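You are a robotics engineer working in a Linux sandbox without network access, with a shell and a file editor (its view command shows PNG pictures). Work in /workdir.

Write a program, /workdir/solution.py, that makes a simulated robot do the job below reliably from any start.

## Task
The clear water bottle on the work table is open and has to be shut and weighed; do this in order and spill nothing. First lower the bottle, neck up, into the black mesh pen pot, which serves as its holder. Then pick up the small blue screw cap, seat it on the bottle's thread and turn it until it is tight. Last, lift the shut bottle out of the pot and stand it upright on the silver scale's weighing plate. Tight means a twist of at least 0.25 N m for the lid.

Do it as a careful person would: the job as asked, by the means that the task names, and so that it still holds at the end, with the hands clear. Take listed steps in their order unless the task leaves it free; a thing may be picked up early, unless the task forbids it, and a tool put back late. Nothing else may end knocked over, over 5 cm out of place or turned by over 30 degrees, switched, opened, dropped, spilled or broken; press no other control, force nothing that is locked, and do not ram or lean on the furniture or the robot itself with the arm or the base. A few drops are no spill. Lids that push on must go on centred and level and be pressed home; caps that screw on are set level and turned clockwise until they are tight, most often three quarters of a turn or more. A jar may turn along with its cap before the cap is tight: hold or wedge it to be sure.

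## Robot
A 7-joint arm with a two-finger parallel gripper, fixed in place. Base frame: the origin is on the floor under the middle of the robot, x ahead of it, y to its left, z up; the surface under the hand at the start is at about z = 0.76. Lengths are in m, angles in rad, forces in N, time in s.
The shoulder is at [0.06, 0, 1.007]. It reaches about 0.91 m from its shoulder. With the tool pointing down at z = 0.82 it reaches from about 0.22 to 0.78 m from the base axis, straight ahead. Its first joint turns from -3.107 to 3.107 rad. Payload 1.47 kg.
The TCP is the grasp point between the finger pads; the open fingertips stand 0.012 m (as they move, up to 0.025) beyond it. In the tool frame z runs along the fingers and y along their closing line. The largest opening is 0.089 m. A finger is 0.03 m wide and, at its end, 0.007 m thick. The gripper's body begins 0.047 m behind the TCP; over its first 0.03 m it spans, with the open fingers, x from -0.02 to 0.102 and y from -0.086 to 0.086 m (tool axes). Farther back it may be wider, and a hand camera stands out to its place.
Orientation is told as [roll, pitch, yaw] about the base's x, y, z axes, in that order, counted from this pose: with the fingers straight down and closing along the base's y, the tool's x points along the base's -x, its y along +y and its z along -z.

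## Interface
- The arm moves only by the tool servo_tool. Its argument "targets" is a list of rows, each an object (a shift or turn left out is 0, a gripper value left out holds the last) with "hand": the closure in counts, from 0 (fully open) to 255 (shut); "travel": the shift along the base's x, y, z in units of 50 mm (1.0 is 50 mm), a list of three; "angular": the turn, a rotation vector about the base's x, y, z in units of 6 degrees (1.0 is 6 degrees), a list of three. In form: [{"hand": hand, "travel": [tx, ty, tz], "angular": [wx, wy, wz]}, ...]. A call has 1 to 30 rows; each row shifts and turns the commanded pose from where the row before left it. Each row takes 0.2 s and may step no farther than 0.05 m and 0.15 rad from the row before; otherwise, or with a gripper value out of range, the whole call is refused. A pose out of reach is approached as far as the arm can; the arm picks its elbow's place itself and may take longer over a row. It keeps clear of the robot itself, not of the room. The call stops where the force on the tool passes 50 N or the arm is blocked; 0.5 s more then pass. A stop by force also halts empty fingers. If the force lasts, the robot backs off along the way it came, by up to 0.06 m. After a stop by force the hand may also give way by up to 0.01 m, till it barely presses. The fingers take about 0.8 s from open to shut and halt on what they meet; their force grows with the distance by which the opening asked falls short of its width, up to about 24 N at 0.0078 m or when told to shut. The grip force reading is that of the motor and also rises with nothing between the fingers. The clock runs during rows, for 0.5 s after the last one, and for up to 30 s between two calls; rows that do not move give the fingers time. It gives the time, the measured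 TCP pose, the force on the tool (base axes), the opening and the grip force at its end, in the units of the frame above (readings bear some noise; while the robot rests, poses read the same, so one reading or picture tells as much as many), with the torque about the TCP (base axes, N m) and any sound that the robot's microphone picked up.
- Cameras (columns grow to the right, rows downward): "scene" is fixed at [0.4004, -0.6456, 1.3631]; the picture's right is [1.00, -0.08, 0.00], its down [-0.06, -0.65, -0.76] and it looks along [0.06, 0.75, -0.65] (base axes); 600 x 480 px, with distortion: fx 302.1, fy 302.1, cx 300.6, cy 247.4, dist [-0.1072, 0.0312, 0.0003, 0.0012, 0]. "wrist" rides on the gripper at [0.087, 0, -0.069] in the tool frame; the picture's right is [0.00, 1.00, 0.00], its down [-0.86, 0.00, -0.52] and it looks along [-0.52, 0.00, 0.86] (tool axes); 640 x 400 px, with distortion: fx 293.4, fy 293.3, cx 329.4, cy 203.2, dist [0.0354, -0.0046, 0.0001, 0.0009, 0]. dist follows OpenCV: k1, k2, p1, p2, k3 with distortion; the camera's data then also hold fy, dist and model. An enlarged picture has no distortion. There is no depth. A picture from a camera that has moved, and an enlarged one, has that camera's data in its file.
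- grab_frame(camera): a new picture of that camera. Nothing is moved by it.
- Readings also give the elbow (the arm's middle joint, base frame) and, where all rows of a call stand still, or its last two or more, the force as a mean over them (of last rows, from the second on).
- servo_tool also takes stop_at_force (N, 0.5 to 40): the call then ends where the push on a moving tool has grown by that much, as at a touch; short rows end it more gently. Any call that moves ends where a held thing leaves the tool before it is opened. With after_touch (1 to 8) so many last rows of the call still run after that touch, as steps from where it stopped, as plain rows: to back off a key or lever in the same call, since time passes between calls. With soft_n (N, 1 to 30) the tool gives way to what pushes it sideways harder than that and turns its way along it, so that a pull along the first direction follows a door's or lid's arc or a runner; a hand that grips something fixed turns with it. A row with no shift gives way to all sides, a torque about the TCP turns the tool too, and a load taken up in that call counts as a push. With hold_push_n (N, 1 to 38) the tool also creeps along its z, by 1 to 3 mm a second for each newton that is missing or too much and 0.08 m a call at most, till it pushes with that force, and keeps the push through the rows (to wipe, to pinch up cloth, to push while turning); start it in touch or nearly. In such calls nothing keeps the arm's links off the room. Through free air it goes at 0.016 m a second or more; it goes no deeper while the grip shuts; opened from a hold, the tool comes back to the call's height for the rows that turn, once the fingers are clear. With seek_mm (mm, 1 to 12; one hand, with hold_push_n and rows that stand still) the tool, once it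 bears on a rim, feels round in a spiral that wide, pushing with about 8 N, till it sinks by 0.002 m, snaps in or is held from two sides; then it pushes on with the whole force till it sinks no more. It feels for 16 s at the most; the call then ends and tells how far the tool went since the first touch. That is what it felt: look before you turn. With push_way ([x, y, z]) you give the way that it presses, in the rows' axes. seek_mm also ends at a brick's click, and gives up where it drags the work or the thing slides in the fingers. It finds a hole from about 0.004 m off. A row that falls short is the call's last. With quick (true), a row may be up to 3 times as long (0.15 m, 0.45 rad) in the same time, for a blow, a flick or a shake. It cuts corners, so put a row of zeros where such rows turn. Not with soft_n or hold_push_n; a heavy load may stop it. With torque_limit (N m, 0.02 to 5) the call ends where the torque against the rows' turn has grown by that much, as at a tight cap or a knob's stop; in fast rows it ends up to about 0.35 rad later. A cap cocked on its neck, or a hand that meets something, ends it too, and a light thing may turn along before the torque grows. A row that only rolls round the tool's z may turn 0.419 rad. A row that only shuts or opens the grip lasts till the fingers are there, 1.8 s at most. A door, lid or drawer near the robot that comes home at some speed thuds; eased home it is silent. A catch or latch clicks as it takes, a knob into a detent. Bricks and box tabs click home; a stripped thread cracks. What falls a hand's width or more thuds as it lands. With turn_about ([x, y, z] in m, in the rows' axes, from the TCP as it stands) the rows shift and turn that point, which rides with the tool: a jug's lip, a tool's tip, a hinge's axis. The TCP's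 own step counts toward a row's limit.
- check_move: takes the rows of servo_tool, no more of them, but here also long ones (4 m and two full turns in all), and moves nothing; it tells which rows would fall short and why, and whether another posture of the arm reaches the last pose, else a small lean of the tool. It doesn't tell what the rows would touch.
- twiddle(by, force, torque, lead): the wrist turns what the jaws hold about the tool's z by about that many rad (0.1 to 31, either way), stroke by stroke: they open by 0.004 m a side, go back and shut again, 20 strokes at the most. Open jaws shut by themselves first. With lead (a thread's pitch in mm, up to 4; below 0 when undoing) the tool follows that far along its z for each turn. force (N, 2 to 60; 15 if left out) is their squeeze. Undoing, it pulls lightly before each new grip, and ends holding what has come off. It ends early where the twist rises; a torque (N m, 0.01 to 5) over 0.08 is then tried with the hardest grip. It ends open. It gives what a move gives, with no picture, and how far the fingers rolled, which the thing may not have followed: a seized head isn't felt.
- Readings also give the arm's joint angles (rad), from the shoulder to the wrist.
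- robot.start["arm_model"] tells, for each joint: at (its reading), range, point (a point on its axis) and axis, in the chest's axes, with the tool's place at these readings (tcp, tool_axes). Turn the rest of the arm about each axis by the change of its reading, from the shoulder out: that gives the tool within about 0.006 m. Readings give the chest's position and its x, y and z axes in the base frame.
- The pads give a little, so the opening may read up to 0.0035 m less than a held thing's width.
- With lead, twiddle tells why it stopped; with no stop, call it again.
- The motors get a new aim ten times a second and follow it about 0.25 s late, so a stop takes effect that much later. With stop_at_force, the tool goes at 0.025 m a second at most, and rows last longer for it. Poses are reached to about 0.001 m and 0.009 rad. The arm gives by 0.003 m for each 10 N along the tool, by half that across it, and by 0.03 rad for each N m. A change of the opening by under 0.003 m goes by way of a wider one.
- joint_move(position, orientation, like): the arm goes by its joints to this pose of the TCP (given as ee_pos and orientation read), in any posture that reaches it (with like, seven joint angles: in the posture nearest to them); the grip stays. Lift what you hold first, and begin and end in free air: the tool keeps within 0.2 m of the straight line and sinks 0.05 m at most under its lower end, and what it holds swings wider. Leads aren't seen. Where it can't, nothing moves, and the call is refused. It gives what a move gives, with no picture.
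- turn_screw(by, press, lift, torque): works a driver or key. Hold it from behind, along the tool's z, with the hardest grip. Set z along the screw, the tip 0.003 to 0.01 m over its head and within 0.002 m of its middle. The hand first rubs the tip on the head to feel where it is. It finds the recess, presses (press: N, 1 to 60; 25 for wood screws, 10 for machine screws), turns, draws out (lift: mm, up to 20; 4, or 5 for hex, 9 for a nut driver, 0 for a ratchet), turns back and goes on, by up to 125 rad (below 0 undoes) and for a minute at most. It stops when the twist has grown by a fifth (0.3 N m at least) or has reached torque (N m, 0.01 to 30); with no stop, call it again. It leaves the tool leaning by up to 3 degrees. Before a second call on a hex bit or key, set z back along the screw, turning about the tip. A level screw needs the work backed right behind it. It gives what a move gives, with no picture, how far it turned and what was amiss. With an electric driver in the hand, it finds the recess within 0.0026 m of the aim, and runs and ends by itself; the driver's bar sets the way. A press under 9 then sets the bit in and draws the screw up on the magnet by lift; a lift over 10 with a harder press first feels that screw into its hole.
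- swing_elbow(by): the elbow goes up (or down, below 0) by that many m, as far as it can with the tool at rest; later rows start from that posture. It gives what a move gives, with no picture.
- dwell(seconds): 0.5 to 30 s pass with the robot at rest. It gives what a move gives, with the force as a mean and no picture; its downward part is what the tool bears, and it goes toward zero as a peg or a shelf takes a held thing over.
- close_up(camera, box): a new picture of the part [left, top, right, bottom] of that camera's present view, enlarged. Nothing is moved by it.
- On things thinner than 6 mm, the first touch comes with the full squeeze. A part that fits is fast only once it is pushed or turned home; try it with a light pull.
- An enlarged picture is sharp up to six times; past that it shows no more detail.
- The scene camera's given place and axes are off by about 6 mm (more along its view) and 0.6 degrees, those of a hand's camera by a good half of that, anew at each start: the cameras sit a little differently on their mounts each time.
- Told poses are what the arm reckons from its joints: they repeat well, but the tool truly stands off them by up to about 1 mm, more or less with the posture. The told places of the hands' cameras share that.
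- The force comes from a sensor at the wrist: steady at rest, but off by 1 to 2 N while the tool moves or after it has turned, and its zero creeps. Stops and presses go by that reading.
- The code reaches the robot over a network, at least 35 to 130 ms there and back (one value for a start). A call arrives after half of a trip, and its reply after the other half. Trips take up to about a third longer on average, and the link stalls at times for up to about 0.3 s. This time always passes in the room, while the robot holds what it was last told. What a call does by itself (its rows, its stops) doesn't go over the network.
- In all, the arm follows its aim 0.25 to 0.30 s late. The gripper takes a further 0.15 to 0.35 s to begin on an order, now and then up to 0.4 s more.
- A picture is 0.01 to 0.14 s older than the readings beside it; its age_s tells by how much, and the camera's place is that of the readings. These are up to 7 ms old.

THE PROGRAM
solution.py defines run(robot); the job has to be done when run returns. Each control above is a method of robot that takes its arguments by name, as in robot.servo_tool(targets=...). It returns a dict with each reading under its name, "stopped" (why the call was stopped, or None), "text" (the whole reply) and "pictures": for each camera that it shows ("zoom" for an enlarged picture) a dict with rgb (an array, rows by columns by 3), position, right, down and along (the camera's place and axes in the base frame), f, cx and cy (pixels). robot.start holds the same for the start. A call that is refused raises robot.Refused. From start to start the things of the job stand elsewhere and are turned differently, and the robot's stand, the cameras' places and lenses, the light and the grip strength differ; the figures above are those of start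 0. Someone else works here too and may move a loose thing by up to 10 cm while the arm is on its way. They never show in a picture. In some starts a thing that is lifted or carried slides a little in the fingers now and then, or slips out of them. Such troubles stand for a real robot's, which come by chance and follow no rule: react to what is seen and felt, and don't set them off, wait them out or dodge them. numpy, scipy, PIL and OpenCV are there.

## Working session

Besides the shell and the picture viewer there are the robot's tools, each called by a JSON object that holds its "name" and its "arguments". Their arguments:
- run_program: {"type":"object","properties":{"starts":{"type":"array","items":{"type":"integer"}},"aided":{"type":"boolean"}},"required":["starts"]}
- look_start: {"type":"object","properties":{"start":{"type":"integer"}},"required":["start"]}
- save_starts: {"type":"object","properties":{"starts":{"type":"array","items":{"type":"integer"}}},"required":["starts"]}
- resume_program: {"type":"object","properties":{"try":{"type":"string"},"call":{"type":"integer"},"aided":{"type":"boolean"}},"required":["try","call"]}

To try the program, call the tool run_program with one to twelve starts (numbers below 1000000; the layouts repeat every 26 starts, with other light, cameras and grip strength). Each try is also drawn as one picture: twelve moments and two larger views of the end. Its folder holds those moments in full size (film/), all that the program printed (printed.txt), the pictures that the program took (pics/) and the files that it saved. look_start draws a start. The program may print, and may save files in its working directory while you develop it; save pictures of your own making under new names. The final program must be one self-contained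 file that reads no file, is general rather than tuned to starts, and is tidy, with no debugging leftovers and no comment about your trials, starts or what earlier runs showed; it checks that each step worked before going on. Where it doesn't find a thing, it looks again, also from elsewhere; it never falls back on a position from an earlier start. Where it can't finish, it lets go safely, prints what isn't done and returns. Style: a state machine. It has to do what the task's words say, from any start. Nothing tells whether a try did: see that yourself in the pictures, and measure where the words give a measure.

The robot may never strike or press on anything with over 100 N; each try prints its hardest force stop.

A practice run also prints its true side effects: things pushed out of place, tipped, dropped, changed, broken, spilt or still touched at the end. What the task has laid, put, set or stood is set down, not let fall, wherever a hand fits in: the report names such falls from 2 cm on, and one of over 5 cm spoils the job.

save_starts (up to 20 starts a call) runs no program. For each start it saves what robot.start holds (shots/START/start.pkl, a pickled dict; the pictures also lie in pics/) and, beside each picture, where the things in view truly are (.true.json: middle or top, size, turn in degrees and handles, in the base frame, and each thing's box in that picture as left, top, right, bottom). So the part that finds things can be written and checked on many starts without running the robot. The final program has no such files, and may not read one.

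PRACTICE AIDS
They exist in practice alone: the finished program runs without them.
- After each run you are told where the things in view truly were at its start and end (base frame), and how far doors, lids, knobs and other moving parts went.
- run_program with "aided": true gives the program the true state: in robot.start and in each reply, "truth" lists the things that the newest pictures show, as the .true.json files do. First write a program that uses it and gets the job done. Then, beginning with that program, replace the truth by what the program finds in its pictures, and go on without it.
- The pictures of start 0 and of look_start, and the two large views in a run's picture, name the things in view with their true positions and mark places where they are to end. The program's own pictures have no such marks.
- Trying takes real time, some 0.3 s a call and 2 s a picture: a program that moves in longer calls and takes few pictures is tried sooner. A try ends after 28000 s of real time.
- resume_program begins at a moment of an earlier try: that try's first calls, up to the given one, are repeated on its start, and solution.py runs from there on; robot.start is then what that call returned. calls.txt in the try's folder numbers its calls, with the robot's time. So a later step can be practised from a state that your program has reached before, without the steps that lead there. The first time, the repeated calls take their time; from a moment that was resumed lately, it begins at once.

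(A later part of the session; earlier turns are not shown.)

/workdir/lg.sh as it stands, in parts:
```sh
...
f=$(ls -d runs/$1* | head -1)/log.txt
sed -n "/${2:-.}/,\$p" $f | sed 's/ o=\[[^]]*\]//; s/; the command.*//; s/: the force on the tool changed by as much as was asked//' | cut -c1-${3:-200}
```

View /workdir/runs/051_start3004/film.png

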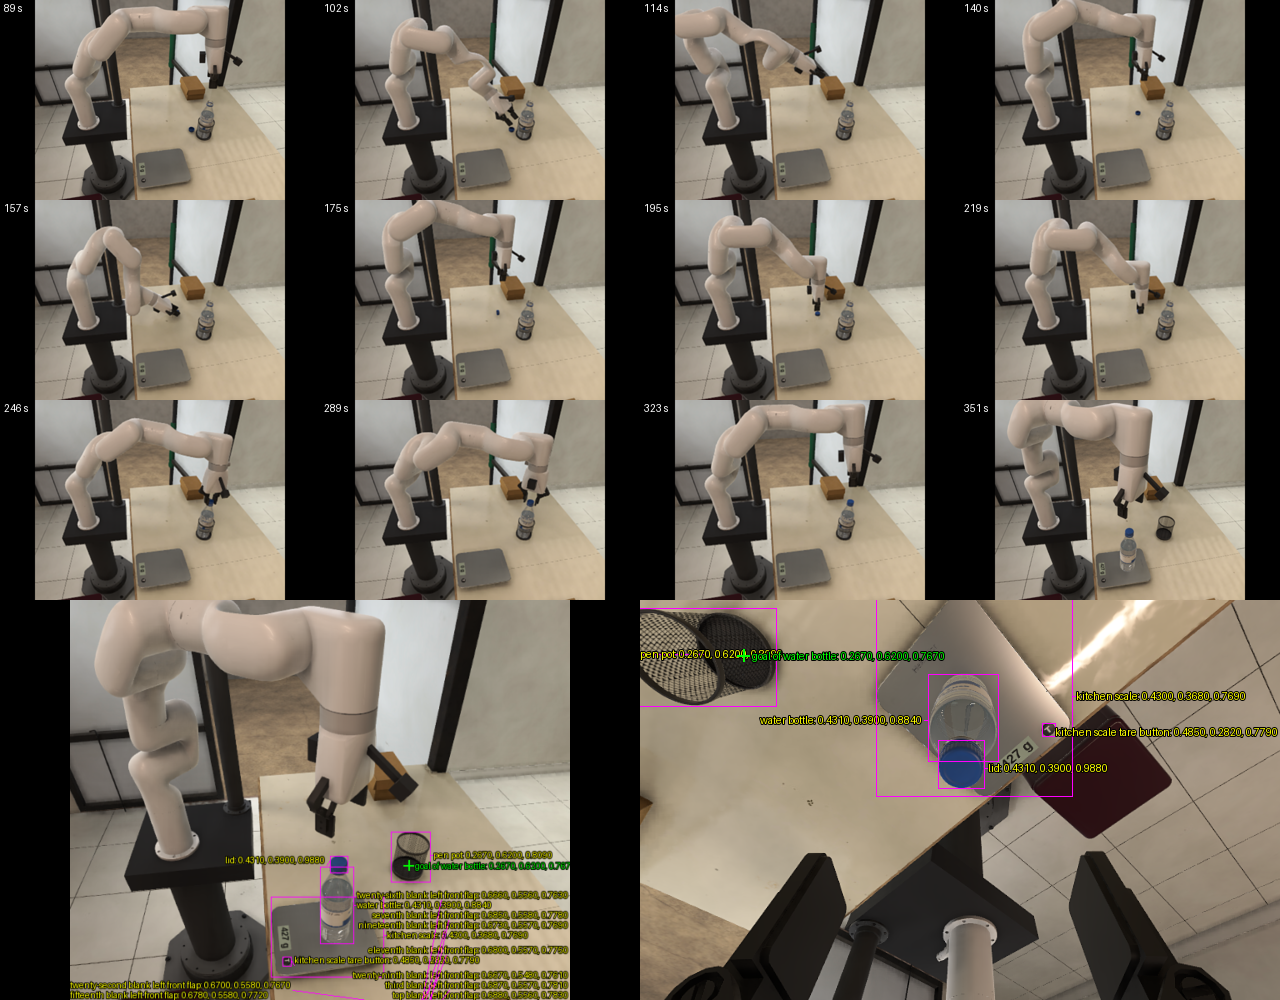

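```bash
cd /workdir && grep -E 'STATE|PRINT|stopped|out of' runs/051_start3004/log.txt | sed 's/ o=\[[^]]*\]//; s/; the command.*//' | cut -c1-220; cat summ.py | head -50; cat summ2.py | head -60
```

```text
STATE survey
STATE take_cap
STATE move_cap
  18 servo n26 {'stop_at_force': 3.0} t=125 p=[0.0806 0.5132 0.7904] F=[ 0.1 -0.5  1. ] T=[-0.01 -0.02 -0.01] w=0.0308 g=27.8 stopped in row 26: the force on the tool changed by as much as was asked
STATE survey
STATE take_cap
STATE tip_cap
  40 servo n4 {'stop_at_force': 3.0} t=156 p=[0.0801 0.5069 0.7901] F=[ 0.1 -0.3  0.6] T=[ 0.02 -0.01 -0.01] w=0.0308 g=28.5 stopped in row 3: the force on the tool changed by as much as was asked
STATE recover
STATE survey
STATE take_cap
STATE tip_cap
  65 servo n4 {'stop_at_force': 3.0} t=190 p=[0.0836 0.5102 0.7869] F=[ 0.  -0.6  1.1] T=[0.   0.01 0.  ] w=0.0312 g=28.4 stopped in row 4: the force on the tool changed by as much as was asked
STATE recover
STATE survey
STATE take_cap
STATE seat_cap
  99 servo n2 {'stop_at_force': 3.0} t=234 p=[0.2653 0.6167 0.9942] F=[-0.2 -0.5  0.5] T=[0.05 0.02 0.  ] w=0.0312 g=27.8 stopped in row 2: the force on the tool changed by as much as was asked
STATE start_thread
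  111 servo n2 {'stop_at_force': 3.0} t=254 p=[0.2648 0.6181 0.9944] F=[-0.3 -0.4 -0.2] T=[-0.02 -0.01  0.  ] w=0.0312 g=27.6 stopped in row 2: the force on the tool changed by as much as was asked
STATE run_down
  124 servo n30 {'torque_limit': 0.09} t=287 p=[0.2651 0.6186 0.9955] F=[0.2 0.  0.7] T=[-0.04  0.08 -0.03] w=0.0312 g=28.5 stopped in row 2: the torque grew by the amount asked
STATE tighten
  137 servo n2 {'stop_at_force': 3.0} t=303 p=[0.2661 0.6331 1.0069] F=[-0.2 -0.4  0.6] T=[ 0.02 -0.03  0.02] w=0.0231 g=0.1 stopped in row 2: the force on the tool changed by as much as was asked
  145 servo n21 {'torque_limit': 0.27} t=318 p=[0.2706 0.6329 1.0061] F=[ 0.2 -0.4  3.6] T=[-0.07  0.05 -0.01] w=0.0237 g=0.6 stopped in row 10: the torque grew by the amount asked
STATE take_shut_bottle
STATE onto_scale
  165 servo n5 {'stop_at_force': 3.0} t=344 p=[0.4303 0.3903 0.9905] F=[-0.1 -0.2 -2.6] T=[ 0.05 -0.02  0.01] w=0.0308 g=27.6 stopped in row 5: the force on the tool changed by as much as was asked
STATE check
PRINT Done: the bottle is shut tight and stands on the scale.
import sys,glob,re,numpy as np
def wrap(a): return (a+180)%360-180
for R in sorted(sum([glob.glob(f'runs/{p}*') for p in sys.argv[1:]],[]),key=lambda r:(r.split('_')[0],int(r.split('start')[1]))):
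    try: L=open(R+'/log.txt').read().split('\n')
    except Exception: continue
    T={};first={};st='';states=[];rel={};pr=[];fmax=0;t=0;tot=None;last=None;moves=[];low={}
    for l in L:
        if l.startswith('STATE'):
            st=l.split()[1]; states.append(st)
            if st=='take_shut_bottle' and 'tight' not in rel and tot is not None: rel['tight']=tot
            if st=='tighten' and 'run' not in rel and tot is not None: rel['run']=tot
            if st=='take_cap': tot=last=None
        elif l.startswith('PRINT'): pr.append(re.sub(r'; the comm.*|stopped in row \d+: ','',l[6:]))
        elif 'TRUE' in l:
            for n,p,y,ti in re.findall(r'(bottle|en pot|lid|le pan) (\[[^]]*\]) y(\S+) t(\S+)',l):
                p=np.array(eval(p)); 
                if n in T and n in('en pot','le pan') and np.linalg.norm(p-T[n][0])>0.012: moves.append(f'{n[-3:]} moved {np.linalg.norm(p-T[n][0])*1000:.0f} in {st}')
                if n in T and n in('bottle','lid') and np.linalg.norm((p-T[n][0])[:2])>0.012 and abs(p[2]-T[n][0][2])<0.002 and p[2]<(0.868 if n=='bottle' else 0.77): moves.append(f'{n} moved {np.linalg.norm(p-T[n][0])*1000:.0f} in {st}')
                T[n]=(p,float(y),ti); first.setdefault(n,T[n])
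            if st in('seat_cap','start_thread','run_down','tighten','recover','take_shut_bottle') and 'lid' in T and np.linalg.norm(T['lid'][0][:2]-T['bottle'][0][:2])<0.005 and 0.97<T['lid'][0][2]<0.99:
                r=T['lid'][1]-T['bottle'][1]
                if tot is None: tot=0
                else: tot+=(last-r+60)%360-60
                last=r
        m=re.search(r' t=(\d+) .*F=\[([^]]*)\]',l)
        if m: t=int(m[1]); fmax=max(fmax,np.linalg.norm([float(x) for x in m[2].split()]))
    s=int(R.split('start')[1]); out=f'{R[5:8]} {s:6d} L{s%26:2d} t={t} F={fmax:.0f}'
    if 'bottle' in T and 'le pan' in T and 'en pot' in T:
        out+=f" turn {rel.get('run',0):.0f}+{rel.get('tight',0)-rel.get('run',0):.0f} pot {np.linalg.norm(T['en pot'][0]-first['en pot'][0])*1000:.0f}mm {wrap(T['en pot'][1]-first['en pot'][1]):.0f}° pan {np.round((T['bottle'][0]-T['le pan'][0])*1000).astype(int)} t{T['bottle'][2]}"
    n={k:states.count(k) for k in set(states) if states.count(k)>1 and k not in('survey','recover')}
    seats=sum(1 for l in L if 'held cap seen' in l)-states.count('take_cap')
    print(out,f'seats {seats}',n or '',*moves,'|',' / '.join(p[:70] for p in pr if not p.startswith('Done')),'' if pr and pr[-1].startswith('Done') else 'FAILED')
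import pickle, json, numpy as np
def pol(p): return f"{np.hypot(p[0]-.06,p[1]):.2f}/{np.degrees(np.arctan2(p[1],p[0]-.06)):4.0f}"
for s in range(26):
    th={}
    for ss in (s,s+26):
        if ss>39: continue
        for c in ('scene','wrist'):
            for t in json.load(open(f'shots/{ss}/pics/000_{c}.true.json'))['things']:
                th.setdefault(t['name'],t)
    d=pickle.load(open(f'shots/{s}/start.pkl','rb')); c=d['pictures']['scene']
    hit=np.array(c['position'])+np.array(c['along'])*(0.8-c['position'][2])/c['along'][2]
    g=lambda n: pol(th[n].get('centre',th[n].get('top'))) if n in th else '   -     '
    print(f"{s:2d} ee {pol(d['ee_pos'])} z{d['ee_pos'][2]:.2f} | aim {pol(hit)} | B {g('water bottle')} P {g('pen pot')} C {g('lid')} K {g('kitchen scale pan')}", sorted({n.split()[0] for n in th}-{'water','pen','lid','kitchen'}))
```

```bash
cd /workdir && cp final.py final_v8.py && cp final.py solution.py && grep -n "open(\|pickle\|truth" solution.py; python -m pyflakes solution.py 2>&1 | head
```

```text
python3.13: No module named pyflakes
```

{"name": "run_program", "arguments": {"starts": [3014,3015,3016,3017,3018,3019,3020,3021,3022,3023,3024,3025], "aided": false}}

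```text
start 3014: the program ran to its end; ended at 185 s after 134 calls; force stops 0; side effects: none; picture: runs/052_start3014/film.png
truly, at the start (base frame, m): water bottle middle [-0.006, 0.55, 0.866], turned 2.0 degrees; pen pot middle [0.192, 0.595, 0.809], turned -11.0 degrees; kitchen scale pan top [0.38, 0.412, 0.778], turned 0.0 degrees; kraft box lid lip middle [-0.18, 0.641, 0.824], turned to 79.0 degrees (shut 90.0, open 0.0); kraft box right lip tab middle [-0.093, 0.657, 0.821], turned to 90.0 degrees (shut 90.0, open 0.0); kraft box front wall middle [-0.18, 0.647, 0.801], turned to 90.5 degrees (shut 90.0, open 0.0)
truly, at the end (base frame, m): water bottle middle [0.377, 0.411, 0.884], turned -59.0 degrees; pen pot middle [0.191, 0.597, 0.809], turned -13.0 degrees; lid middle [0.377, 0.411, 0.988], turned 124.0 degrees; kitchen scale middle [0.38, 0.394, 0.769], turned 0.0 degrees; kitchen scale tare button middle [0.435, 0.308, 0.779], slid to -0.0 (shut 0.0, open 0.002)
truly, parts that move: kraft box lid lip turns from 90 (shut) to 0 (open) degrees: 79 at the start, 79 to 79 on the way, 79 at the end; kraft box right lip tab turns from 90 (shut) to 0 (open) degrees: 90 at the start, 90 to 90 on the way, 90 at the end; kraft box front wall turns from 90 (shut) to 0 (open) degrees: 90.5 at the start, 90.5 to 90.5 on the way, 90.5 at the end; kraft box right lid flap turns from 90 (shut) to 0 (open) degrees: 77 at the start, 77 to 77 on the way, 77 at the end; kraft box lid turns from 90 (shut) to 0 (open) degrees: 90.6 at the start, 90.6 to 90.6 on the way, 90.6 at the end; kraft box right side wall turns from 90 (shut) to 0 (open) degrees: 90 at the start, 90 to 90 on the way, 90 at the end; kraft box left lid flap turns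 from 90 (shut) to 0 (open) degrees: 77 at the start, 77 to 77 on the way, 77 at the end; kraft box left lip tab turns from 90 (shut) to 0 (open) degrees: 90 at the start, 90 to 90 on the way, 90 at the end
Done: the bottle is shut tight and stands on the scale.

start 3015: the program ran to its end; ended at 203 s after 148 calls; force stops 0; side effects: none; picture: runs/052_start3015/film.png
truly, at the start (base frame, m): water bottle middle [0.083, 0.649, 0.866], turned -24.0 degrees; pen pot middle [0.266, 0.663, 0.809], turned -175.0 degrees; kitchen scale pan top [0.451, 0.518, 0.778], turned 0.0 degrees
truly, at the end (base frame, m): water bottle middle [0.45, 0.519, 0.884], turned -63.0 degrees; pen pot middle [0.268, 0.67, 0.809], turned -178.0 degrees; lid middle [0.45, 0.519, 0.988], turned 102.0 degrees; kitchen scale middle [0.451, 0.5, 0.769], turned 0.0 degrees; kitchen scale tare button middle [0.506, 0.414, 0.779], slid to -0.0 (shut 0.0, open 0.002); top blank left front flap middle [0.638, 0.556, 0.783], turned to -0.0 degrees (shut 90.0, open 0.0); second blank left front flap middle [0.638, 0.556, 0.782], turned to -0.0 degrees (shut 90.0, open 0.0); third blank left front flap middle [0.637, 0.557, 0.781], turned to -0.0 degrees (shut 90.0, open 0.0); eleventh blank left front flap middle [0.63, 0.557, 0.775], turned to -0.0 degrees (shut 90.0, open 0.0); seventh blank left front flap middle [0.635, 0.558, 0.778], turned to -0.0 degrees (shut 90.0, open 0.0); nineteenth blank left front flap middle [0.623, 0.557, 0.769], turned to -0.0 degrees (shut 90.0, open 0.0); fifteenth blank left front flap middle [0.628, 0.558, 0.772], turned to -0.0 degrees (shut 90.0, open 0.0); twenty-second blank left front flap middle [0.62, 0.558,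 0.767], turned to -0.0 degrees (shut 90.0, open 0.0); twenty-sixth blank left front flap middle [0.616, 0.556, 0.763], turned to 0.0 degrees (shut 90.0, open 0.0); twenty-seventh blank left front flap middle [0.616, 0.556, 0.763], turned to 0.0 degrees (shut 90.0, open 0.0); twenty-ninth blank left front flap middle [0.617, 0.548, 0.761], turned to 0.0 degrees (shut 90.0, open 0.0)
truly, parts that move: kraft box right lip tab turns from 90 (shut) to 0 (open) degrees: 90 at the start, 90 to 90 on the way, 90 at the end; kraft box right lid flap turns from 90 (shut) to 0 (open) degrees: 77 at the start, 77 to 77 on the way, 77 at the end; kraft box lid lip turns from 90 (shut) to 0 (open) degrees: 79 at the start, 79 to 79 on the way, 79 at the end; kraft box right side wall turns from 90 (shut) to 0 (open) degrees: 90 at the start, 90 to 90 on the way, 90 at the end; kraft box lid turns from 90 (shut) to 0 (open) degrees: 90.6 at the start, 90.6 to 90.6 on the way, 90.6 at the end; kraft box front wall turns from 90 (shut) to 0 (open) degrees: 90.5 at the start, 90.5 to 90.5 on the way, 90.5 at the end; kraft box left lid flap turns from 90 (shut) to 0 (open) degrees: 77 at the start, 77 to 77 on the way, 77 at the end; kraft box left lip tab turns from 90 (shut) to 0 (open) degrees: 90 at the start, 90 to 90 on the way, 90 at the end
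Done: the bottle is shut tight and stands on the scale.

start 3016: the program ran to its end; ended at 211 s after 159 calls; force stops 0; side effects: none; picture: runs/052_start3016/film.png
truly, at the start (base frame, m): water bottle middle [0.528, 0.033, 0.866], turned -120.0 degrees; pen pot middle [0.628, -0.111, 0.809], turned -57.0 degrees; kitchen scale pan top [0.343, -0.38, 0.778], turned -90.0 degrees; kitchen scale middle [0.325, -0.38, 0.769], turned -90.0 degrees
truly, at the end (base frame, m): water bottle middle [0.345, -0.379, 0.884], turned 167.0 degrees; pen pot middle [0.638, -0.109, 0.809], turned -58.0 degrees; kitchen scale pan top [0.343, -0.38, 0.778], turned -90.0 degrees; lid middle [0.345, -0.379, 0.988], turned 31.0 degrees; kitchen scale middle [0.325, -0.38, 0.769], turned -90.0 degrees; kitchen scale tare button middle [0.239, -0.435, 0.779], slid to -0.0 (shut 0.0, open 0.002)
truly, parts that move: kraft box right lip tab turns from 90 (shut) to 0 (open) degrees: 90 at the start, 90 to 90 on the way, 90 at the end; kraft box right lid flap turns from 90 (shut) to 0 (open) degrees: 77 at the start, 77 to 77 on the way, 77 at the end; kraft box lid turns from 90 (shut) to 0 (open) degrees: 90.6 at the start, 90.6 to 90.6 on the way, 90.6 at the end; kraft box lid lip turns from 90 (shut) to 0 (open) degrees: 79 at the start, 79 to 79 on the way, 79 at the end; kraft box right side wall turns from 90 (shut) to 0 (open) degrees: 90 at the start, 90 to 90 on the way, 90 at the end; kraft box front wall turns from 90 (shut) to 0 (open) degrees: 90.5 at the start, 90.5 to 90.5 on the way, 90.5 at the end; kraft box left lid flap turns from 90 (shut) to 0 (open) degrees: 77 at the start, 77 to 77 on the way, 77 at the end; kraft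 box right front flap turns from 90 (shut) to 0 (open) degrees: 90 at the start, 90 to 90 on the way, 90 at the end
take_cap: stopped in row 9: the held thing left the tool; the commanded pose is now the measured one
Done: the bottle is shut tight and stands on the scale.

start 3017: the program ran to its end; ended at 184 s after 135 calls; force stops 0; side effects: none; picture: runs/052_start3017/film.png
truly, at the start (base frame, m): water bottle middle [0.355, 0.449, 0.866], turned 13.0 degrees; pen pot middle [0.61, 0.304, 0.809], turned -59.0 degrees; kitchen scale pan top [0.583, 0.046, 0.778], turned -45.0 degrees; lid middle [0.323, 0.182, 0.766], turned -45.0 degrees
truly, at the end (base frame, m): water bottle middle [0.581, 0.049, 0.884], turned -55.0 degrees; pen pot middle [0.612, 0.305, 0.809], turned -63.0 degrees; lid middle [0.581, 0.049, 0.988], turned 78.0 degrees; kitchen scale middle [0.571, 0.033, 0.769], turned -45.0 degrees; kitchen scale tare button middle [0.549, -0.066, 0.779], slid to -0.0 (shut 0.0, open 0.002); twenty-ninth blank left front flap middle [0.859, -0.013, 0.761], turned to 0.0 degrees (shut 90.0, open 0.0); eleventh blank left front flap middle [0.875, -0.016, 0.775], turned to -0.0 degrees (shut 90.0, open 0.0); nineteenth blank left front flap middle [0.869, -0.011, 0.769], turned to -0.0 degrees (shut 90.0, open 0.0); twenty-sixth blank left front flap middle [0.864, -0.007, 0.763], turned to 0.0 degrees (shut 90.0, open 0.0); fifteenth blank left front flap middle [0.874, -0.014, 0.772], turned to -0.0 degrees (shut 90.0, open 0.0); twenty-second blank left front flap middle [0.869, -0.008, 0.767], turned to -0.0 degrees (shut 90.0, open 0.0)
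truly, parts that move: kraft box right lip tab turns from 90 (shut) to 0 (open) degrees: 90 at the start, 90 to 90 on the way, 90 at the end; kraft box lid lip turns from 90 (shut) to 0 (open) degrees: 79 at the start, 79 to 79 on the way, 79 at the end; kraft box right lid flap turns from 90 (shut) to 0 (open) degrees: 77 at the start, 77 to 77 on the way, 77 at the end; kraft box lid turns from 90 (shut) to 0 (open) degrees: 90.6 at the start, 90.6 to 90.6 on the way, 90.6 at the end; kraft box front wall turns from 90 (shut) to 0 (open) degrees: 90.5 at the start, 90.5 to 90.5 on the way, 90.5 at the end; kraft box right side wall turns from 90 (shut) to 0 (open) degrees: 90 at the start, 90 to 90 on the way, 90 at the end; kraft box left lid flap turns from 90 (shut) to 0 (open) degrees: 77 at the start, 77 to 77 on the way, 77 at the end; kraft box left lip tab turns from 90 (shut) to 0 (open) degrees: 90 at the start, 90 to 90 on the way, 90 at the end
Done: the bottle is shut tight and stands on the scale.

start 3018: the program ran to its end; ended at 181 s after 135 calls; force stops 0; side effects: none; picture: runs/052_start3018/film.png
truly, at the start (base frame, m): water bottle middle [0.06, 0.589, 0.866], turned -143.0 degrees; pen pot middle [0.283, 0.556, 0.809], turned -124.0 degrees; kitchen scale pan top [0.38, 0.378, 0.778], turned 0.0 degrees; kitchen scale tare button middle [0.435, 0.274, 0.779], slid to -0.0 (shut 0.0, open 0.002); kitchen scale middle [0.38, 0.36, 0.769], turned 0.0 degrees
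truly, at the end (base frame, m): water bottle middle [0.381, 0.38, 0.884], turned 160.0 degrees; pen pot middle [0.283, 0.559, 0.809], turned -130.0 degrees; kitchen scale pan top [0.38, 0.378, 0.778], turned 0.0 degrees; lid middle [0.381, 0.38, 0.988], turned 120.0 degrees; kitchen scale middle [0.38, 0.36, 0.769], turned 0.0 degrees; kitchen scale tare button middle [0.435, 0.274, 0.779], slid to -0.0 (shut 0.0, open 0.002); top blank left front flap middle [0.638, 0.556, 0.783], turned to -0.0 degrees (shut 90.0, open 0.0)
truly, parts that move: kitchen scale tare button slides from 0 (shut) to 2 (open) mm: -0 at the start, -0 to -0 on the way, -0 at the end; kraft box right lid flap turns from 90 (shut) to 0 (open) degrees: 77 at the start, 77 to 77 on the way, 77 at the end; kraft box right lip tab turns from 90 (shut) to 0 (open) degrees: 90 at the start, 90 to 90 on the way, 90 at the end; kraft box right side wall turns from 90 (shut) to 0 (open) degrees: 90 at the start, 90 to 90 on the way, 90 at the end; kraft box lid turns from 90 (shut) to 0 (open) degrees: 90.6 at the start, 90.6 to 90.6 on the way, 90.6 at the end; kraft box lid lip turns from 90 (shut) to 0 (open) degrees: 79 at the start, 79 to 79 on the way, 79 at the end; kraft box front wall turns from 90 (shut) to 0 (open) degrees: 90.5 at the start, 90.5 to 90.5 on the way, 90.5 at the end; kraft box left lid flap turns from 90 (shut) to 0 (open) degrees: 77 at the start, 77 to 77 on the way, 77 at the end
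Done: the bottle is shut tight and stands on the scale.

start 3019: the program ran to its end; ended at 179 s after 134 calls; force stops 0; side effects: none; picture: runs/052_start3019/film.png
truly, at the start (base frame, m): water bottle middle [0.584, 0.061, 0.866], turned -135.0 degrees; pen pot middle [0.607, -0.176, 0.809], turned -100.0 degrees; kitchen scale pan top [0.468, -0.38, 0.778], turned -90.0 degrees; lid middle [0.38, -0.1, 0.766], turned -90.0 degrees; kitchen scale middle [0.45, -0.38, 0.769], turned -90.0 degrees; kitchen scale tare button middle [0.364, -0.435, 0.779], slid to -0.0 (shut 0.0, open 0.002)
truly, at the end (base frame, m): water bottle middle [0.469, -0.378, 0.884], turned 163.0 degrees; pen pot middle [0.609, -0.176, 0.809], turned -103.0 degrees; kitchen scale pan top [0.468, -0.38, 0.778], turned -90.0 degrees; lid middle [0.469, -0.378, 0.988], turned 41.0 degrees; kitchen scale middle [0.45, -0.38, 0.769], turned -90.0 degrees; kitchen scale tare button middle [0.364, -0.435, 0.779], slid to -0.0 (shut 0.0, open 0.002); top blank left front flap middle [0.555, -0.638, 0.783], turned to -0.0 degrees (shut 90.0, open 0.0); eleventh blank left front flap middle [0.557, -0.63, 0.775], turned to -0.0 degrees (shut 90.0, open 0.0); nineteenth blank left front flap middle [0.557, -0.623, 0.769], turned to -0.0 degrees (shut 90.0, open 0.0); twenty-sixth blank left front flap middle [0.556, -0.616, 0.763], turned to 0.0 degrees (shut 90.0, open 0.0)
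truly, parts that move: kitchen scale tare button slides from 0 (shut) to 2 (open) mm: -0 at the start, -0 to -0 on the way, -0 at the end; kraft box right lip tab turns from 90 (shut) to 0 (open) degrees: 90 at the start, 90 to 90 on the way, 90 at the end; kraft box lid lip turns from 90 (shut) to 0 (open) degrees: 79 at the start, 79 to 79 on the way, 79 at the end; kraft box right lid flap turns from 90 (shut) to 0 (open) degrees: 77 at the start, 77 to 77 on the way, 77 at the end; kraft box lid turns from 90 (shut) to 0 (open) degrees: 90.6 at the start, 90.6 to 90.6 on the way, 90.6 at the end; kraft box front wall turns from 90 (shut) to 0 (open) degrees: 90.5 at the start, 90.5 to 90.5 on the way, 90.5 at the end; kraft box right side wall turns from 90 (shut) to 0 (open) degrees: 90 at the start, 90 to 90 on the way, 90 at the end; kraft box left lid flap turns from 90 (shut) to 0 (open) degrees: 77 at the start, 77 to 77 on the way, 77 at the end
Done: the bottle is shut tight and stands on the scale.

start 3020: the program ran to its end; ended at 338 s after 249 calls; force stops 0; side effects: none; picture: runs/052_start3020/film.png
truly, at the start (base frame, m): water bottle middle [0.6, -0.003, 0.866], turned 159.0 degrees; pen pot middle [0.732, -0.139, 0.809], turned 145.0 degrees; kitchen scale pan top [0.468, -0.49, 0.778], turned -90.0 degrees; lid middle [0.38, -0.21, 0.766], turned -90.0 degrees
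truly, at the end (base frame, m): water bottle middle [0.469, -0.49, 0.884], turned 97.0 degrees; pen pot middle [0.733, -0.14, 0.809], turned 143.0 degrees; kitchen scale pan top [0.468, -0.49, 0.778], turned -90.0 degrees; lid middle [0.469, -0.49, 0.988], turned -65.0 degrees; kitchen scale middle [0.45, -0.49, 0.769], turned -90.0 degrees; kitchen scale tare button middle [0.364, -0.545, 0.779], slid to -0.0 (shut 0.0, open 0.002); top blank left front flap middle [0.505, -0.638, 0.783], turned to -0.0 degrees (shut 90.0, open 0.0); second blank left front flap middle [0.506, -0.638, 0.782], turned to -0.0 degrees (shut 90.0, open 0.0); third blank left front flap middle [0.507, -0.637, 0.781], turned to -0.0 degrees (shut 90.0, open 0.0); seventh blank left front flap middle [0.507, -0.635, 0.778], turned to -0.0 degrees (shut 90.0, open 0.0); eleventh blank left front flap middle [0.507, -0.63, 0.775], turned to -0.0 degrees (shut 90.0, open 0.0); twelfth blank left front flap middle [0.507, -0.63, 0.774], turned to -0.0 degrees (shut 90.0, open 0.0); fifteenth blank left front flap middle [0.508, -0.628, 0.772], turned to -0.0 degrees (shut 90.0, open 0.0); nineteenth blank left front flap middle [0.507, -0.623, 0.769], turned to -0.0 degrees (shut 90.0, open 0.0); seventeenth blank left front flap middle [0.507, -0.627, 0.77], turned to -0.0 degrees (shut 90.0, open 0.0); twentieth blank left front flap middle [0.507, -0.623, 0.768], turned to -0.0 degrees (shut 90.0, open 0.0)
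truly, parts that move: kraft box lid lip turns from 90 (shut) to 0 (open) degrees: 79 at the start, 79 to 79 on the way, 79 at the end; kraft box lid turns from 90 (shut) to 0 (open) degrees: 90.6 at the start, 90.6 to 90.6 on the way, 90.6 at the end; kraft box right lid flap turns from 90 (shut) to 0 (open) degrees: 77 at the start, 77 to 77 on the way, 77 at the end; kraft box front wall turns from 90 (shut) to 0 (open) degrees: 90.5 at the start, 90.5 to 90.5 on the way, 90.5 at the end; kraft box right side wall turns from 90 (shut) to 0 (open) degrees: 90 at the start, 90 to 90 on the way, 90 at the end; kraft box left lid flap turns from 90 (shut) to 0 (open) degrees: 77 at the start, 77 to 77 on the way, 77 at the end; kraft box right back flap turns from 90 (shut) to 0 (open) degrees: 94 at the start, 94 to 94 on the way, 94 at the end; kraft box back wall turns from 90 (shut) to 0 (open) degrees: 90.1 at the start, 90.1 to 90.1 on the way, 90.1 at the end
take_bottle: the bottle did not come up with the hand
seat_cap: stopped in row 1: the held thing left the tool; the commanded pose is now the measured one
Done: the bottle is shut tight and stands on the scale.

start 3021: the program ran to its end; ended at 202 s after 150 calls; force stops 0; side effects: none; picture: runs/052_start3021/film.png
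truly, at the start (base frame, m): water bottle middle [0.025, 0.626, 0.866], turned 108.0 degrees; pen pot middle [0.094, 0.74, 0.809], turned 76.0 degrees; kitchen scale pan top [0.454, 0.518, 0.778], turned 0.0 degrees; kitchen scale tare button middle [0.509, 0.414, 0.779], slid to -0.0 (shut 0.0, open 0.002); lid middle [0.174, 0.43, 0.766], turned 0.0 degrees; kitchen scale middle [0.454, 0.5, 0.769], turned 0.0 degrees
truly, at the end (base frame, m): water bottle middle [0.454, 0.517, 0.884], turned 51.0 degrees; pen pot middle [0.094, 0.742, 0.809], turned 71.0 degrees; lid middle [0.454, 0.517, 0.988], turned 95.0 degrees; kitchen scale middle [0.454, 0.5, 0.769], turned 0.0 degrees; kitchen scale tare button middle [0.509, 0.414, 0.779], slid to -0.0 (shut 0.0, open 0.002); top blank left front flap middle [0.638, 0.556, 0.783], turned to -0.0 degrees (shut 90.0, open 0.0); second blank left front flap middle [0.638, 0.556, 0.782], turned to -0.0 degrees (shut 90.0, open 0.0); third blank left front flap middle [0.637, 0.557, 0.781], turned to -0.0 degrees (shut 90.0, open 0.0); seventh blank left front flap middle [0.635, 0.558, 0.778], turned to -0.0 degrees (shut 90.0, open 0.0); eleventh blank left front flap middle [0.63, 0.557, 0.775], turned to -0.0 degrees (shut 90.0, open 0.0); nineteenth blank left front flap middle [0.623, 0.557, 0.769], turned to -0.0 degrees (shut 90.0, open 0.0); fifteenth blank left front flap middle [0.628, 0.558, 0.772], turned to -0.0 degrees (shut 90.0, open 0.0); twenty-second blank left front flap middle [0.62, 0.558, 0.767], turned to -0.0 degrees (shut 90.0, open 0.0); twenty-sixth blank left front flap middle [0.616, 0.556, 0.763], turned to 0.0 degrees (shut 90.0, open 0.0); twenty-seventh blank left front flap middle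 [0.616, 0.556, 0.763], turned to 0.0 degrees (shut 90.0, open 0.0); twenty-ninth blank left front flap middle [0.617, 0.548, 0.761], turned to 0.0 degrees (shut 90.0, open 0.0)
truly, parts that move: kitchen scale tare button slides from 0 (shut) to 2 (open) mm: -0 at the start, -0 to -0 on the way, -0 at the end; kraft box right lip tab turns from 90 (shut) to 0 (open) degrees: 90 at the start, 90 to 90 on the way, 90 at the end; kraft box lid lip turns from 90 (shut) to 0 (open) degrees: 79 at the start, 79 to 79 on the way, 79 at the end; kraft box right lid flap turns from 90 (shut) to 0 (open) degrees: 77 at the start, 77 to 77 on the way, 77 at the end; kraft box lid turns from 90 (shut) to 0 (open) degrees: 90.6 at the start, 90.6 to 90.6 on the way, 90.6 at the end; kraft box front wall turns from 90 (shut) to 0 (open) degrees: 90.5 at the start, 90.5 to 90.5 on the way, 90.5 at the end; kraft box right side wall turns from 90 (shut) to 0 (open) degrees: 90 at the start, 90 to 90 on the way, 90 at the end; kraft box left lid flap turns from 90 (shut) to 0 (open) degrees: 77 at the start, 77 to 77 on the way, 77 at the end
Done: the bottle is shut tight and stands on the scale.

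start 3022: the program ran to its end; ended at 187 s after 135 calls; force stops 0; side effects: none; picture: runs/052_start3022/film.png
truly, at the start (base frame, m): water bottle middle [0.171, 0.519, 0.866], turned -112.0 degrees; pen pot middle [-0.001, 0.528, 0.809], turned -147.0 degrees; kitchen scale pan top [0.38, 0.413, 0.778], turned 0.0 degrees; kitchen scale middle [0.38, 0.395, 0.769], turned 0.0 degrees; kitchen scale tare button middle [0.435, 0.309, 0.779], slid to -0.0 (shut 0.0, open 0.002); lid middle [0.1, 0.325, 0.766], turned 0.0 degrees
truly, at the end (base frame, m): water bottle middle [0.377, 0.412, 0.884], turned -166.0 degrees; pen pot middle [0.0, 0.53, 0.809], turned -151.0 degrees; kitchen scale pan top [0.38, 0.413, 0.778], turned 0.0 degrees; lid middle [0.377, 0.412, 0.988], turned 112.0 degrees; kitchen scale middle [0.38, 0.395, 0.769], turned 0.0 degrees; kitchen scale tare button middle [0.435, 0.309, 0.779], slid to -0.0 (shut 0.0, open 0.002); top blank left front flap middle [0.638, 0.556, 0.783], turned to -0.0 degrees (shut 90.0, open 0.0); third blank left front flap middle [0.637, 0.557, 0.781], turned to -0.0 degrees (shut 90.0, open 0.0); eleventh blank left front flap middle [0.63, 0.557, 0.775], turned to -0.0 degrees (shut 90.0, open 0.0); fifth blank left front flap middle [0.636, 0.557, 0.78], turned to -0.0 degrees (shut 90.0, open 0.0); twenty-ninth blank left front flap middle [0.617, 0.548, 0.761], turned to 0.0 degrees (shut 90.0, open 0.0); twelfth blank left front flap middle [0.63, 0.557, 0.774], turned to -0.0 degrees (shut 90.0, open 0.0); nineteenth blank left front flap middle [0.623, 0.557, 0.769], turned to -0.0 degrees (shut 90.0, open 0.0); twenty-sixth blank left front flap middle [0.616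, 0.556, 0.763], turned to 0.0 degrees (shut 90.0, open 0.0); seventh blank left front flap middle [0.635, 0.558, 0.778], turned to -0.0 degrees (shut 90.0, open 0.0); thirteenth blank left front flap middle [0.63, 0.557, 0.774], turned to -0.0 degrees (shut 90.0, open 0.0)
truly, parts that move: kitchen scale tare button slides from 0 (shut) to 2 (open) mm: -0 at the start, -0 to -0 on the way, -0 at the end; kraft box right lip tab turns from 90 (shut) to 0 (open) degrees: 90 at the start, 90 to 90 on the way, 90 at the end; kraft box right lid flap turns from 90 (shut) to 0 (open) degrees: 77 at the start, 77 to 77 on the way, 77 at the end; kraft box right side wall turns from 90 (shut) to 0 (open) degrees: 90 at the start, 90 to 90 on the way, 90 at the end; kraft box right front flap turns from 90 (shut) to 0 (open) degrees: 90 at the start, 90 to 90 on the way, 90 at the end; kraft box lid lip turns from 90 (shut) to 0 (open) degrees: 79 at the start, 79 to 79 on the way, 79 at the end; kraft box lid turns from 90 (shut) to 0 (open) degrees: 90.6 at the start, 90.6 to 90.6 on the way, 90.6 at the end; kraft box front wall turns from 90 (shut) to 0 (open) degrees: 90.5 at the start, 90.5 to 90.5 on the way, 90.5 at the end
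Done: the bottle is shut tight and stands on the scale.

start 3023: the program ran to its end; ended at 218 s after 154 calls; force stops 0; side effects: none; picture: runs/052_start3023/film.png
truly, at the start (base frame, m): water bottle middle [0.078, 0.548, 0.866], turned 118.0 degrees; pen pot middle [0.084, 0.667, 0.809], turned 69.0 degrees; kitchen scale pan top [0.43, 0.44, 0.778], turned 0.0 degrees; kraft box right lip tab middle [-0.043, 0.685, 0.821], turned to 90.0 degrees (shut 90.0, open 0.0); kraft box lid lip middle [-0.13, 0.669, 0.824], turned to 79.0 degrees (shut 90.0, open 0.0); kraft box right lid flap middle [-0.038, 0.731, 0.827], turned to 77.0 degrees (shut 90.0, open 0.0); kraft box lid middle [-0.13, 0.731, 0.843], turned to 90.6 degrees (shut 90.0, open 0.0); kraft box front wall middle [-0.13, 0.675, 0.801], turned to 90.5 degrees (shut 90.0, open 0.0)
truly, at the end (base frame, m): water bottle middle [0.426, 0.442, 0.884], turned 71.0 degrees; pen pot middle [0.084, 0.668, 0.809], turned 67.0 degrees; lid middle [0.426, 0.442, 0.988], turned 117.0 degrees; kitchen scale middle [0.43, 0.422, 0.769], turned 0.0 degrees; kitchen scale tare button middle [0.485, 0.336, 0.779], slid to -0.0 (shut 0.0, open 0.002)
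truly, parts that move: kraft box right lip tab turns from 90 (shut) to 0 (open) degrees: 90 at the start, 90 to 90 on the way, 90 at the end; kraft box lid lip turns from 90 (shut) to 0 (open) degrees: 79 at the start, 79 to 79 on the way, 79 at the end; kraft box right lid flap turns from 90 (shut) to 0 (open) degrees: 77 at the start, 77 to 77 on the way, 77 at the end; kraft box lid turns from 90 (shut) to 0 (open) degrees: 90.6 at the start, 90.6 to 90.6 on the way, 90.6 at the end; kraft box front wall turns from 90 (shut) to 0 (open) degrees: 90.5 at the start, 90.5 to 90.5 on the way, 90.5 at the end; kraft box right side wall turns from 90 (shut) to 0 (open) degrees: 90 at the start, 90 to 90 on the way, 90 at the end; kraft box left lid flap turns from 90 (shut) to 0 (open) degrees: 77 at the start, 77 to 77 on the way, 77 at the end; kraft box left lip tab turns from 90 (shut) to 0 (open) degrees: 90 at the start, 90 to 90 on the way, 90 at the end
Done: the bottle is shut tight and stands on the scale.

start 3024: the program ran to its end; ended at 179 s after 134 calls; force stops 0; side effects: none; picture: runs/052_start3024/film.png
truly, at the start (base frame, m): water bottle middle [0.564, 0.067, 0.866], turned 104.0 degrees; pen pot middle [0.552, -0.117, 0.809], turned -69.0 degrees; kitchen scale pan top [0.389, -0.38, 0.778], turned -90.0 degrees; kitchen scale tare button middle [0.285, -0.435, 0.779], slid to -0.0 (shut 0.0, open 0.002); kitchen scale middle [0.371, -0.38, 0.769], turned -90.0 degrees
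truly, at the end (base frame, m): water bottle middle [0.387, -0.38, 0.884], turned 31.0 degrees; pen pot middle [0.554, -0.117, 0.809], turned -72.0 degrees; lid middle [0.387, -0.38, 0.988], turned 35.0 degrees; kitchen scale middle [0.371, -0.38, 0.769], turned -90.0 degrees; kitchen scale tare button middle [0.285, -0.435, 0.779], slid to -0.0 (shut 0.0, open 0.002); top blank left front flap middle [0.506, -0.638, 0.783], turned to -0.0 degrees (shut 90.0, open 0.0); second blank left front flap middle [0.506, -0.638, 0.782], turned to -0.0 degrees (shut 90.0, open 0.0); third blank left front flap middle [0.507, -0.637, 0.781], turned to -0.0 degrees (shut 90.0, open 0.0); fifth blank left front flap middle [0.507, -0.636, 0.78], turned to -0.0 degrees (shut 90.0, open 0.0); eleventh blank left front flap middle [0.507, -0.63, 0.775], turned to -0.0 degrees (shut 90.0, open 0.0); sixth blank left front flap middle [0.506, -0.636, 0.779], turned to -0.0 degrees (shut 90.0, open 0.0); twelfth blank left front flap middle [0.507, -0.63, 0.774], turned to -0.0 degrees (shut 90.0, open 0.0); nineteenth blank left front flap middle [0.507, -0.623, 0.769], turned to -0.0 degrees (shut 90.0, open 0.0); seventh blank left front flap middle [0.508, -0.635, 0.778], turned to -0.0 degrees (shut 90.0, open 0.0); twenty-sixth blank left front flap middle [0.506, -0.616, 0.763], turned to 0.0 degrees (shut 90.0, open 0.0); twenty-ninth blank left front flap middle [0.498, -0.617, 0.761], turned to 0.0 degrees (shut 90.0, open 0.0)
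truly, parts that move: kitchen scale tare button slides from 0 (shut) to 2 (open) mm: -0 at the start, -0 to -0 on the way, -0 at the end; kraft box right lid flap turns from 90 (shut) to 0 (open) degrees: 77 at the start, 77 to 77 on the way, 77 at the end; kraft box lid lip turns from 90 (shut) to 0 (open) degrees: 79 at the start, 79 to 79 on the way, 79 at the end; kraft box lid turns from 90 (shut) to 0 (open) degrees: 90.6 at the start, 90.6 to 90.6 on the way, 90.6 at the end; kraft box right side wall turns from 90 (shut) to 0 (open) degrees: 90 at the start, 90 to 90 on the way, 90 at the end; kraft box front wall turns from 90 (shut) to 0 (open) degrees: 90.5 at the start, 90.5 to 90.5 on the way, 90.5 at the end; kraft box back wall turns from 90 (shut) to 0 (open) degrees: 90.1 at the start, 90.1 to 90.1 on the way, 90.1 at the end; kraft box left lid flap turns from 90 (shut) to 0 (open) degrees: 77 at the start, 77 to 77 on the way, 77 at the end
Done: the bottle is shut tight and stands on the scale.

start 3025: the program ran to its end; ended at 185 s after 134 calls; force stops 0; side effects: none; picture: runs/052_start3025/film.png
truly, at the start (base frame, m): water bottle middle [0.035, 0.609, 0.866], turned 89.0 degrees; pen pot middle [0.132, 0.582, 0.809], turned 88.0 degrees; kitchen scale pan top [0.38, 0.384, 0.778], turned 0.0 degrees; kitchen scale middle [0.38, 0.366, 0.769], turned 0.0 degrees; kitchen scale tare button middle [0.435, 0.28, 0.779], slid to -0.0 (shut 0.0, open 0.002)
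truly, at the end (base frame, m): water bottle middle [0.38, 0.385, 0.884], turned 29.0 degrees; pen pot middle [0.134, 0.584, 0.809], turned 86.0 degrees; lid middle [0.38, 0.385, 0.988], turned 122.0 degrees; kitchen scale middle [0.38, 0.366, 0.769], turned 0.0 degrees; kitchen scale tare button middle [0.435, 0.28, 0.779], slid to -0.0 (shut 0.0, open 0.002)
truly, parts that move: kitchen scale tare button slides from 0 (shut) to 2 (open) mm: -0 at the start, -0 to -0 on the way, -0 at the end; kraft box right lid flap turns from 90 (shut) to 0 (open) degrees: 77 at the start, 77 to 77 on the way, 77 at the end; kraft box right lip tab turns from 90 (shut) to 0 (open) degrees: 90 at the start, 90 to 90 on the way, 90 at the end; kraft box right side wall turns from 90 (shut) to 0 (open) degrees: 90 at the start, 90 to 90 on the way, 90 at the end; kraft box lid turns from 90 (shut) to 0 (open) degrees: 90.6 at the start, 90.6 to 90.6 on the way, 90.6 at the end; kraft box lid lip turns from 90 (shut) to 0 (open) degrees: 79 at the start, 79 to 79 on the way, 79 at the end; kraft box front wall turns from 90 (shut) to 0 (open) degrees: 90.5 at the start, 90.5 to 90.5 on the way, 90.5 at the end; kraft box left lid flap turns from 90 (shut) to 0 (open) degrees: 77 at the start, 77 to 77 on the way, 77 at the end
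Done: the bottle is shut tight and stands on the scale.
```

```bash
cd /workdir && python - <<'E'
from PIL import Image, ImageDraw
ims=[]
for s in range(3014,3026):
    im=Image.open(f'runs/052_start{s}/film.png').convert('RGB')
    w,h=im.size
    c=im.crop((0,600,640,1000)).resize((480,300))
    ImageDraw.Draw(c).text((4,4),str(s),fill=(255,255,0))
    ims.append(c)
M=Image.new('RGB',(480*4,300*3))
for k,c in enumerate(ims): M.paste(c,(480*(k%4),300*(k//4)))
M.save('v/end052.png')
E
ls runs/052_start3020 | head; grep -n "left the tool\|thud" runs/052_start3020/calls.txt runs/052_start3016/calls.txt | cut -c1-300; head -5 runs/052_start3020/calls.txt | cut -c1-250
```

```text
calls.txt
film
film.png
pics
printed.txt
solution.py
1 6.0 s joint_move
2 6.1 s grab_frame
3 9.5 s servo_tool
4 9.7 s grab_frame
5 13.6 s servo_tool
```

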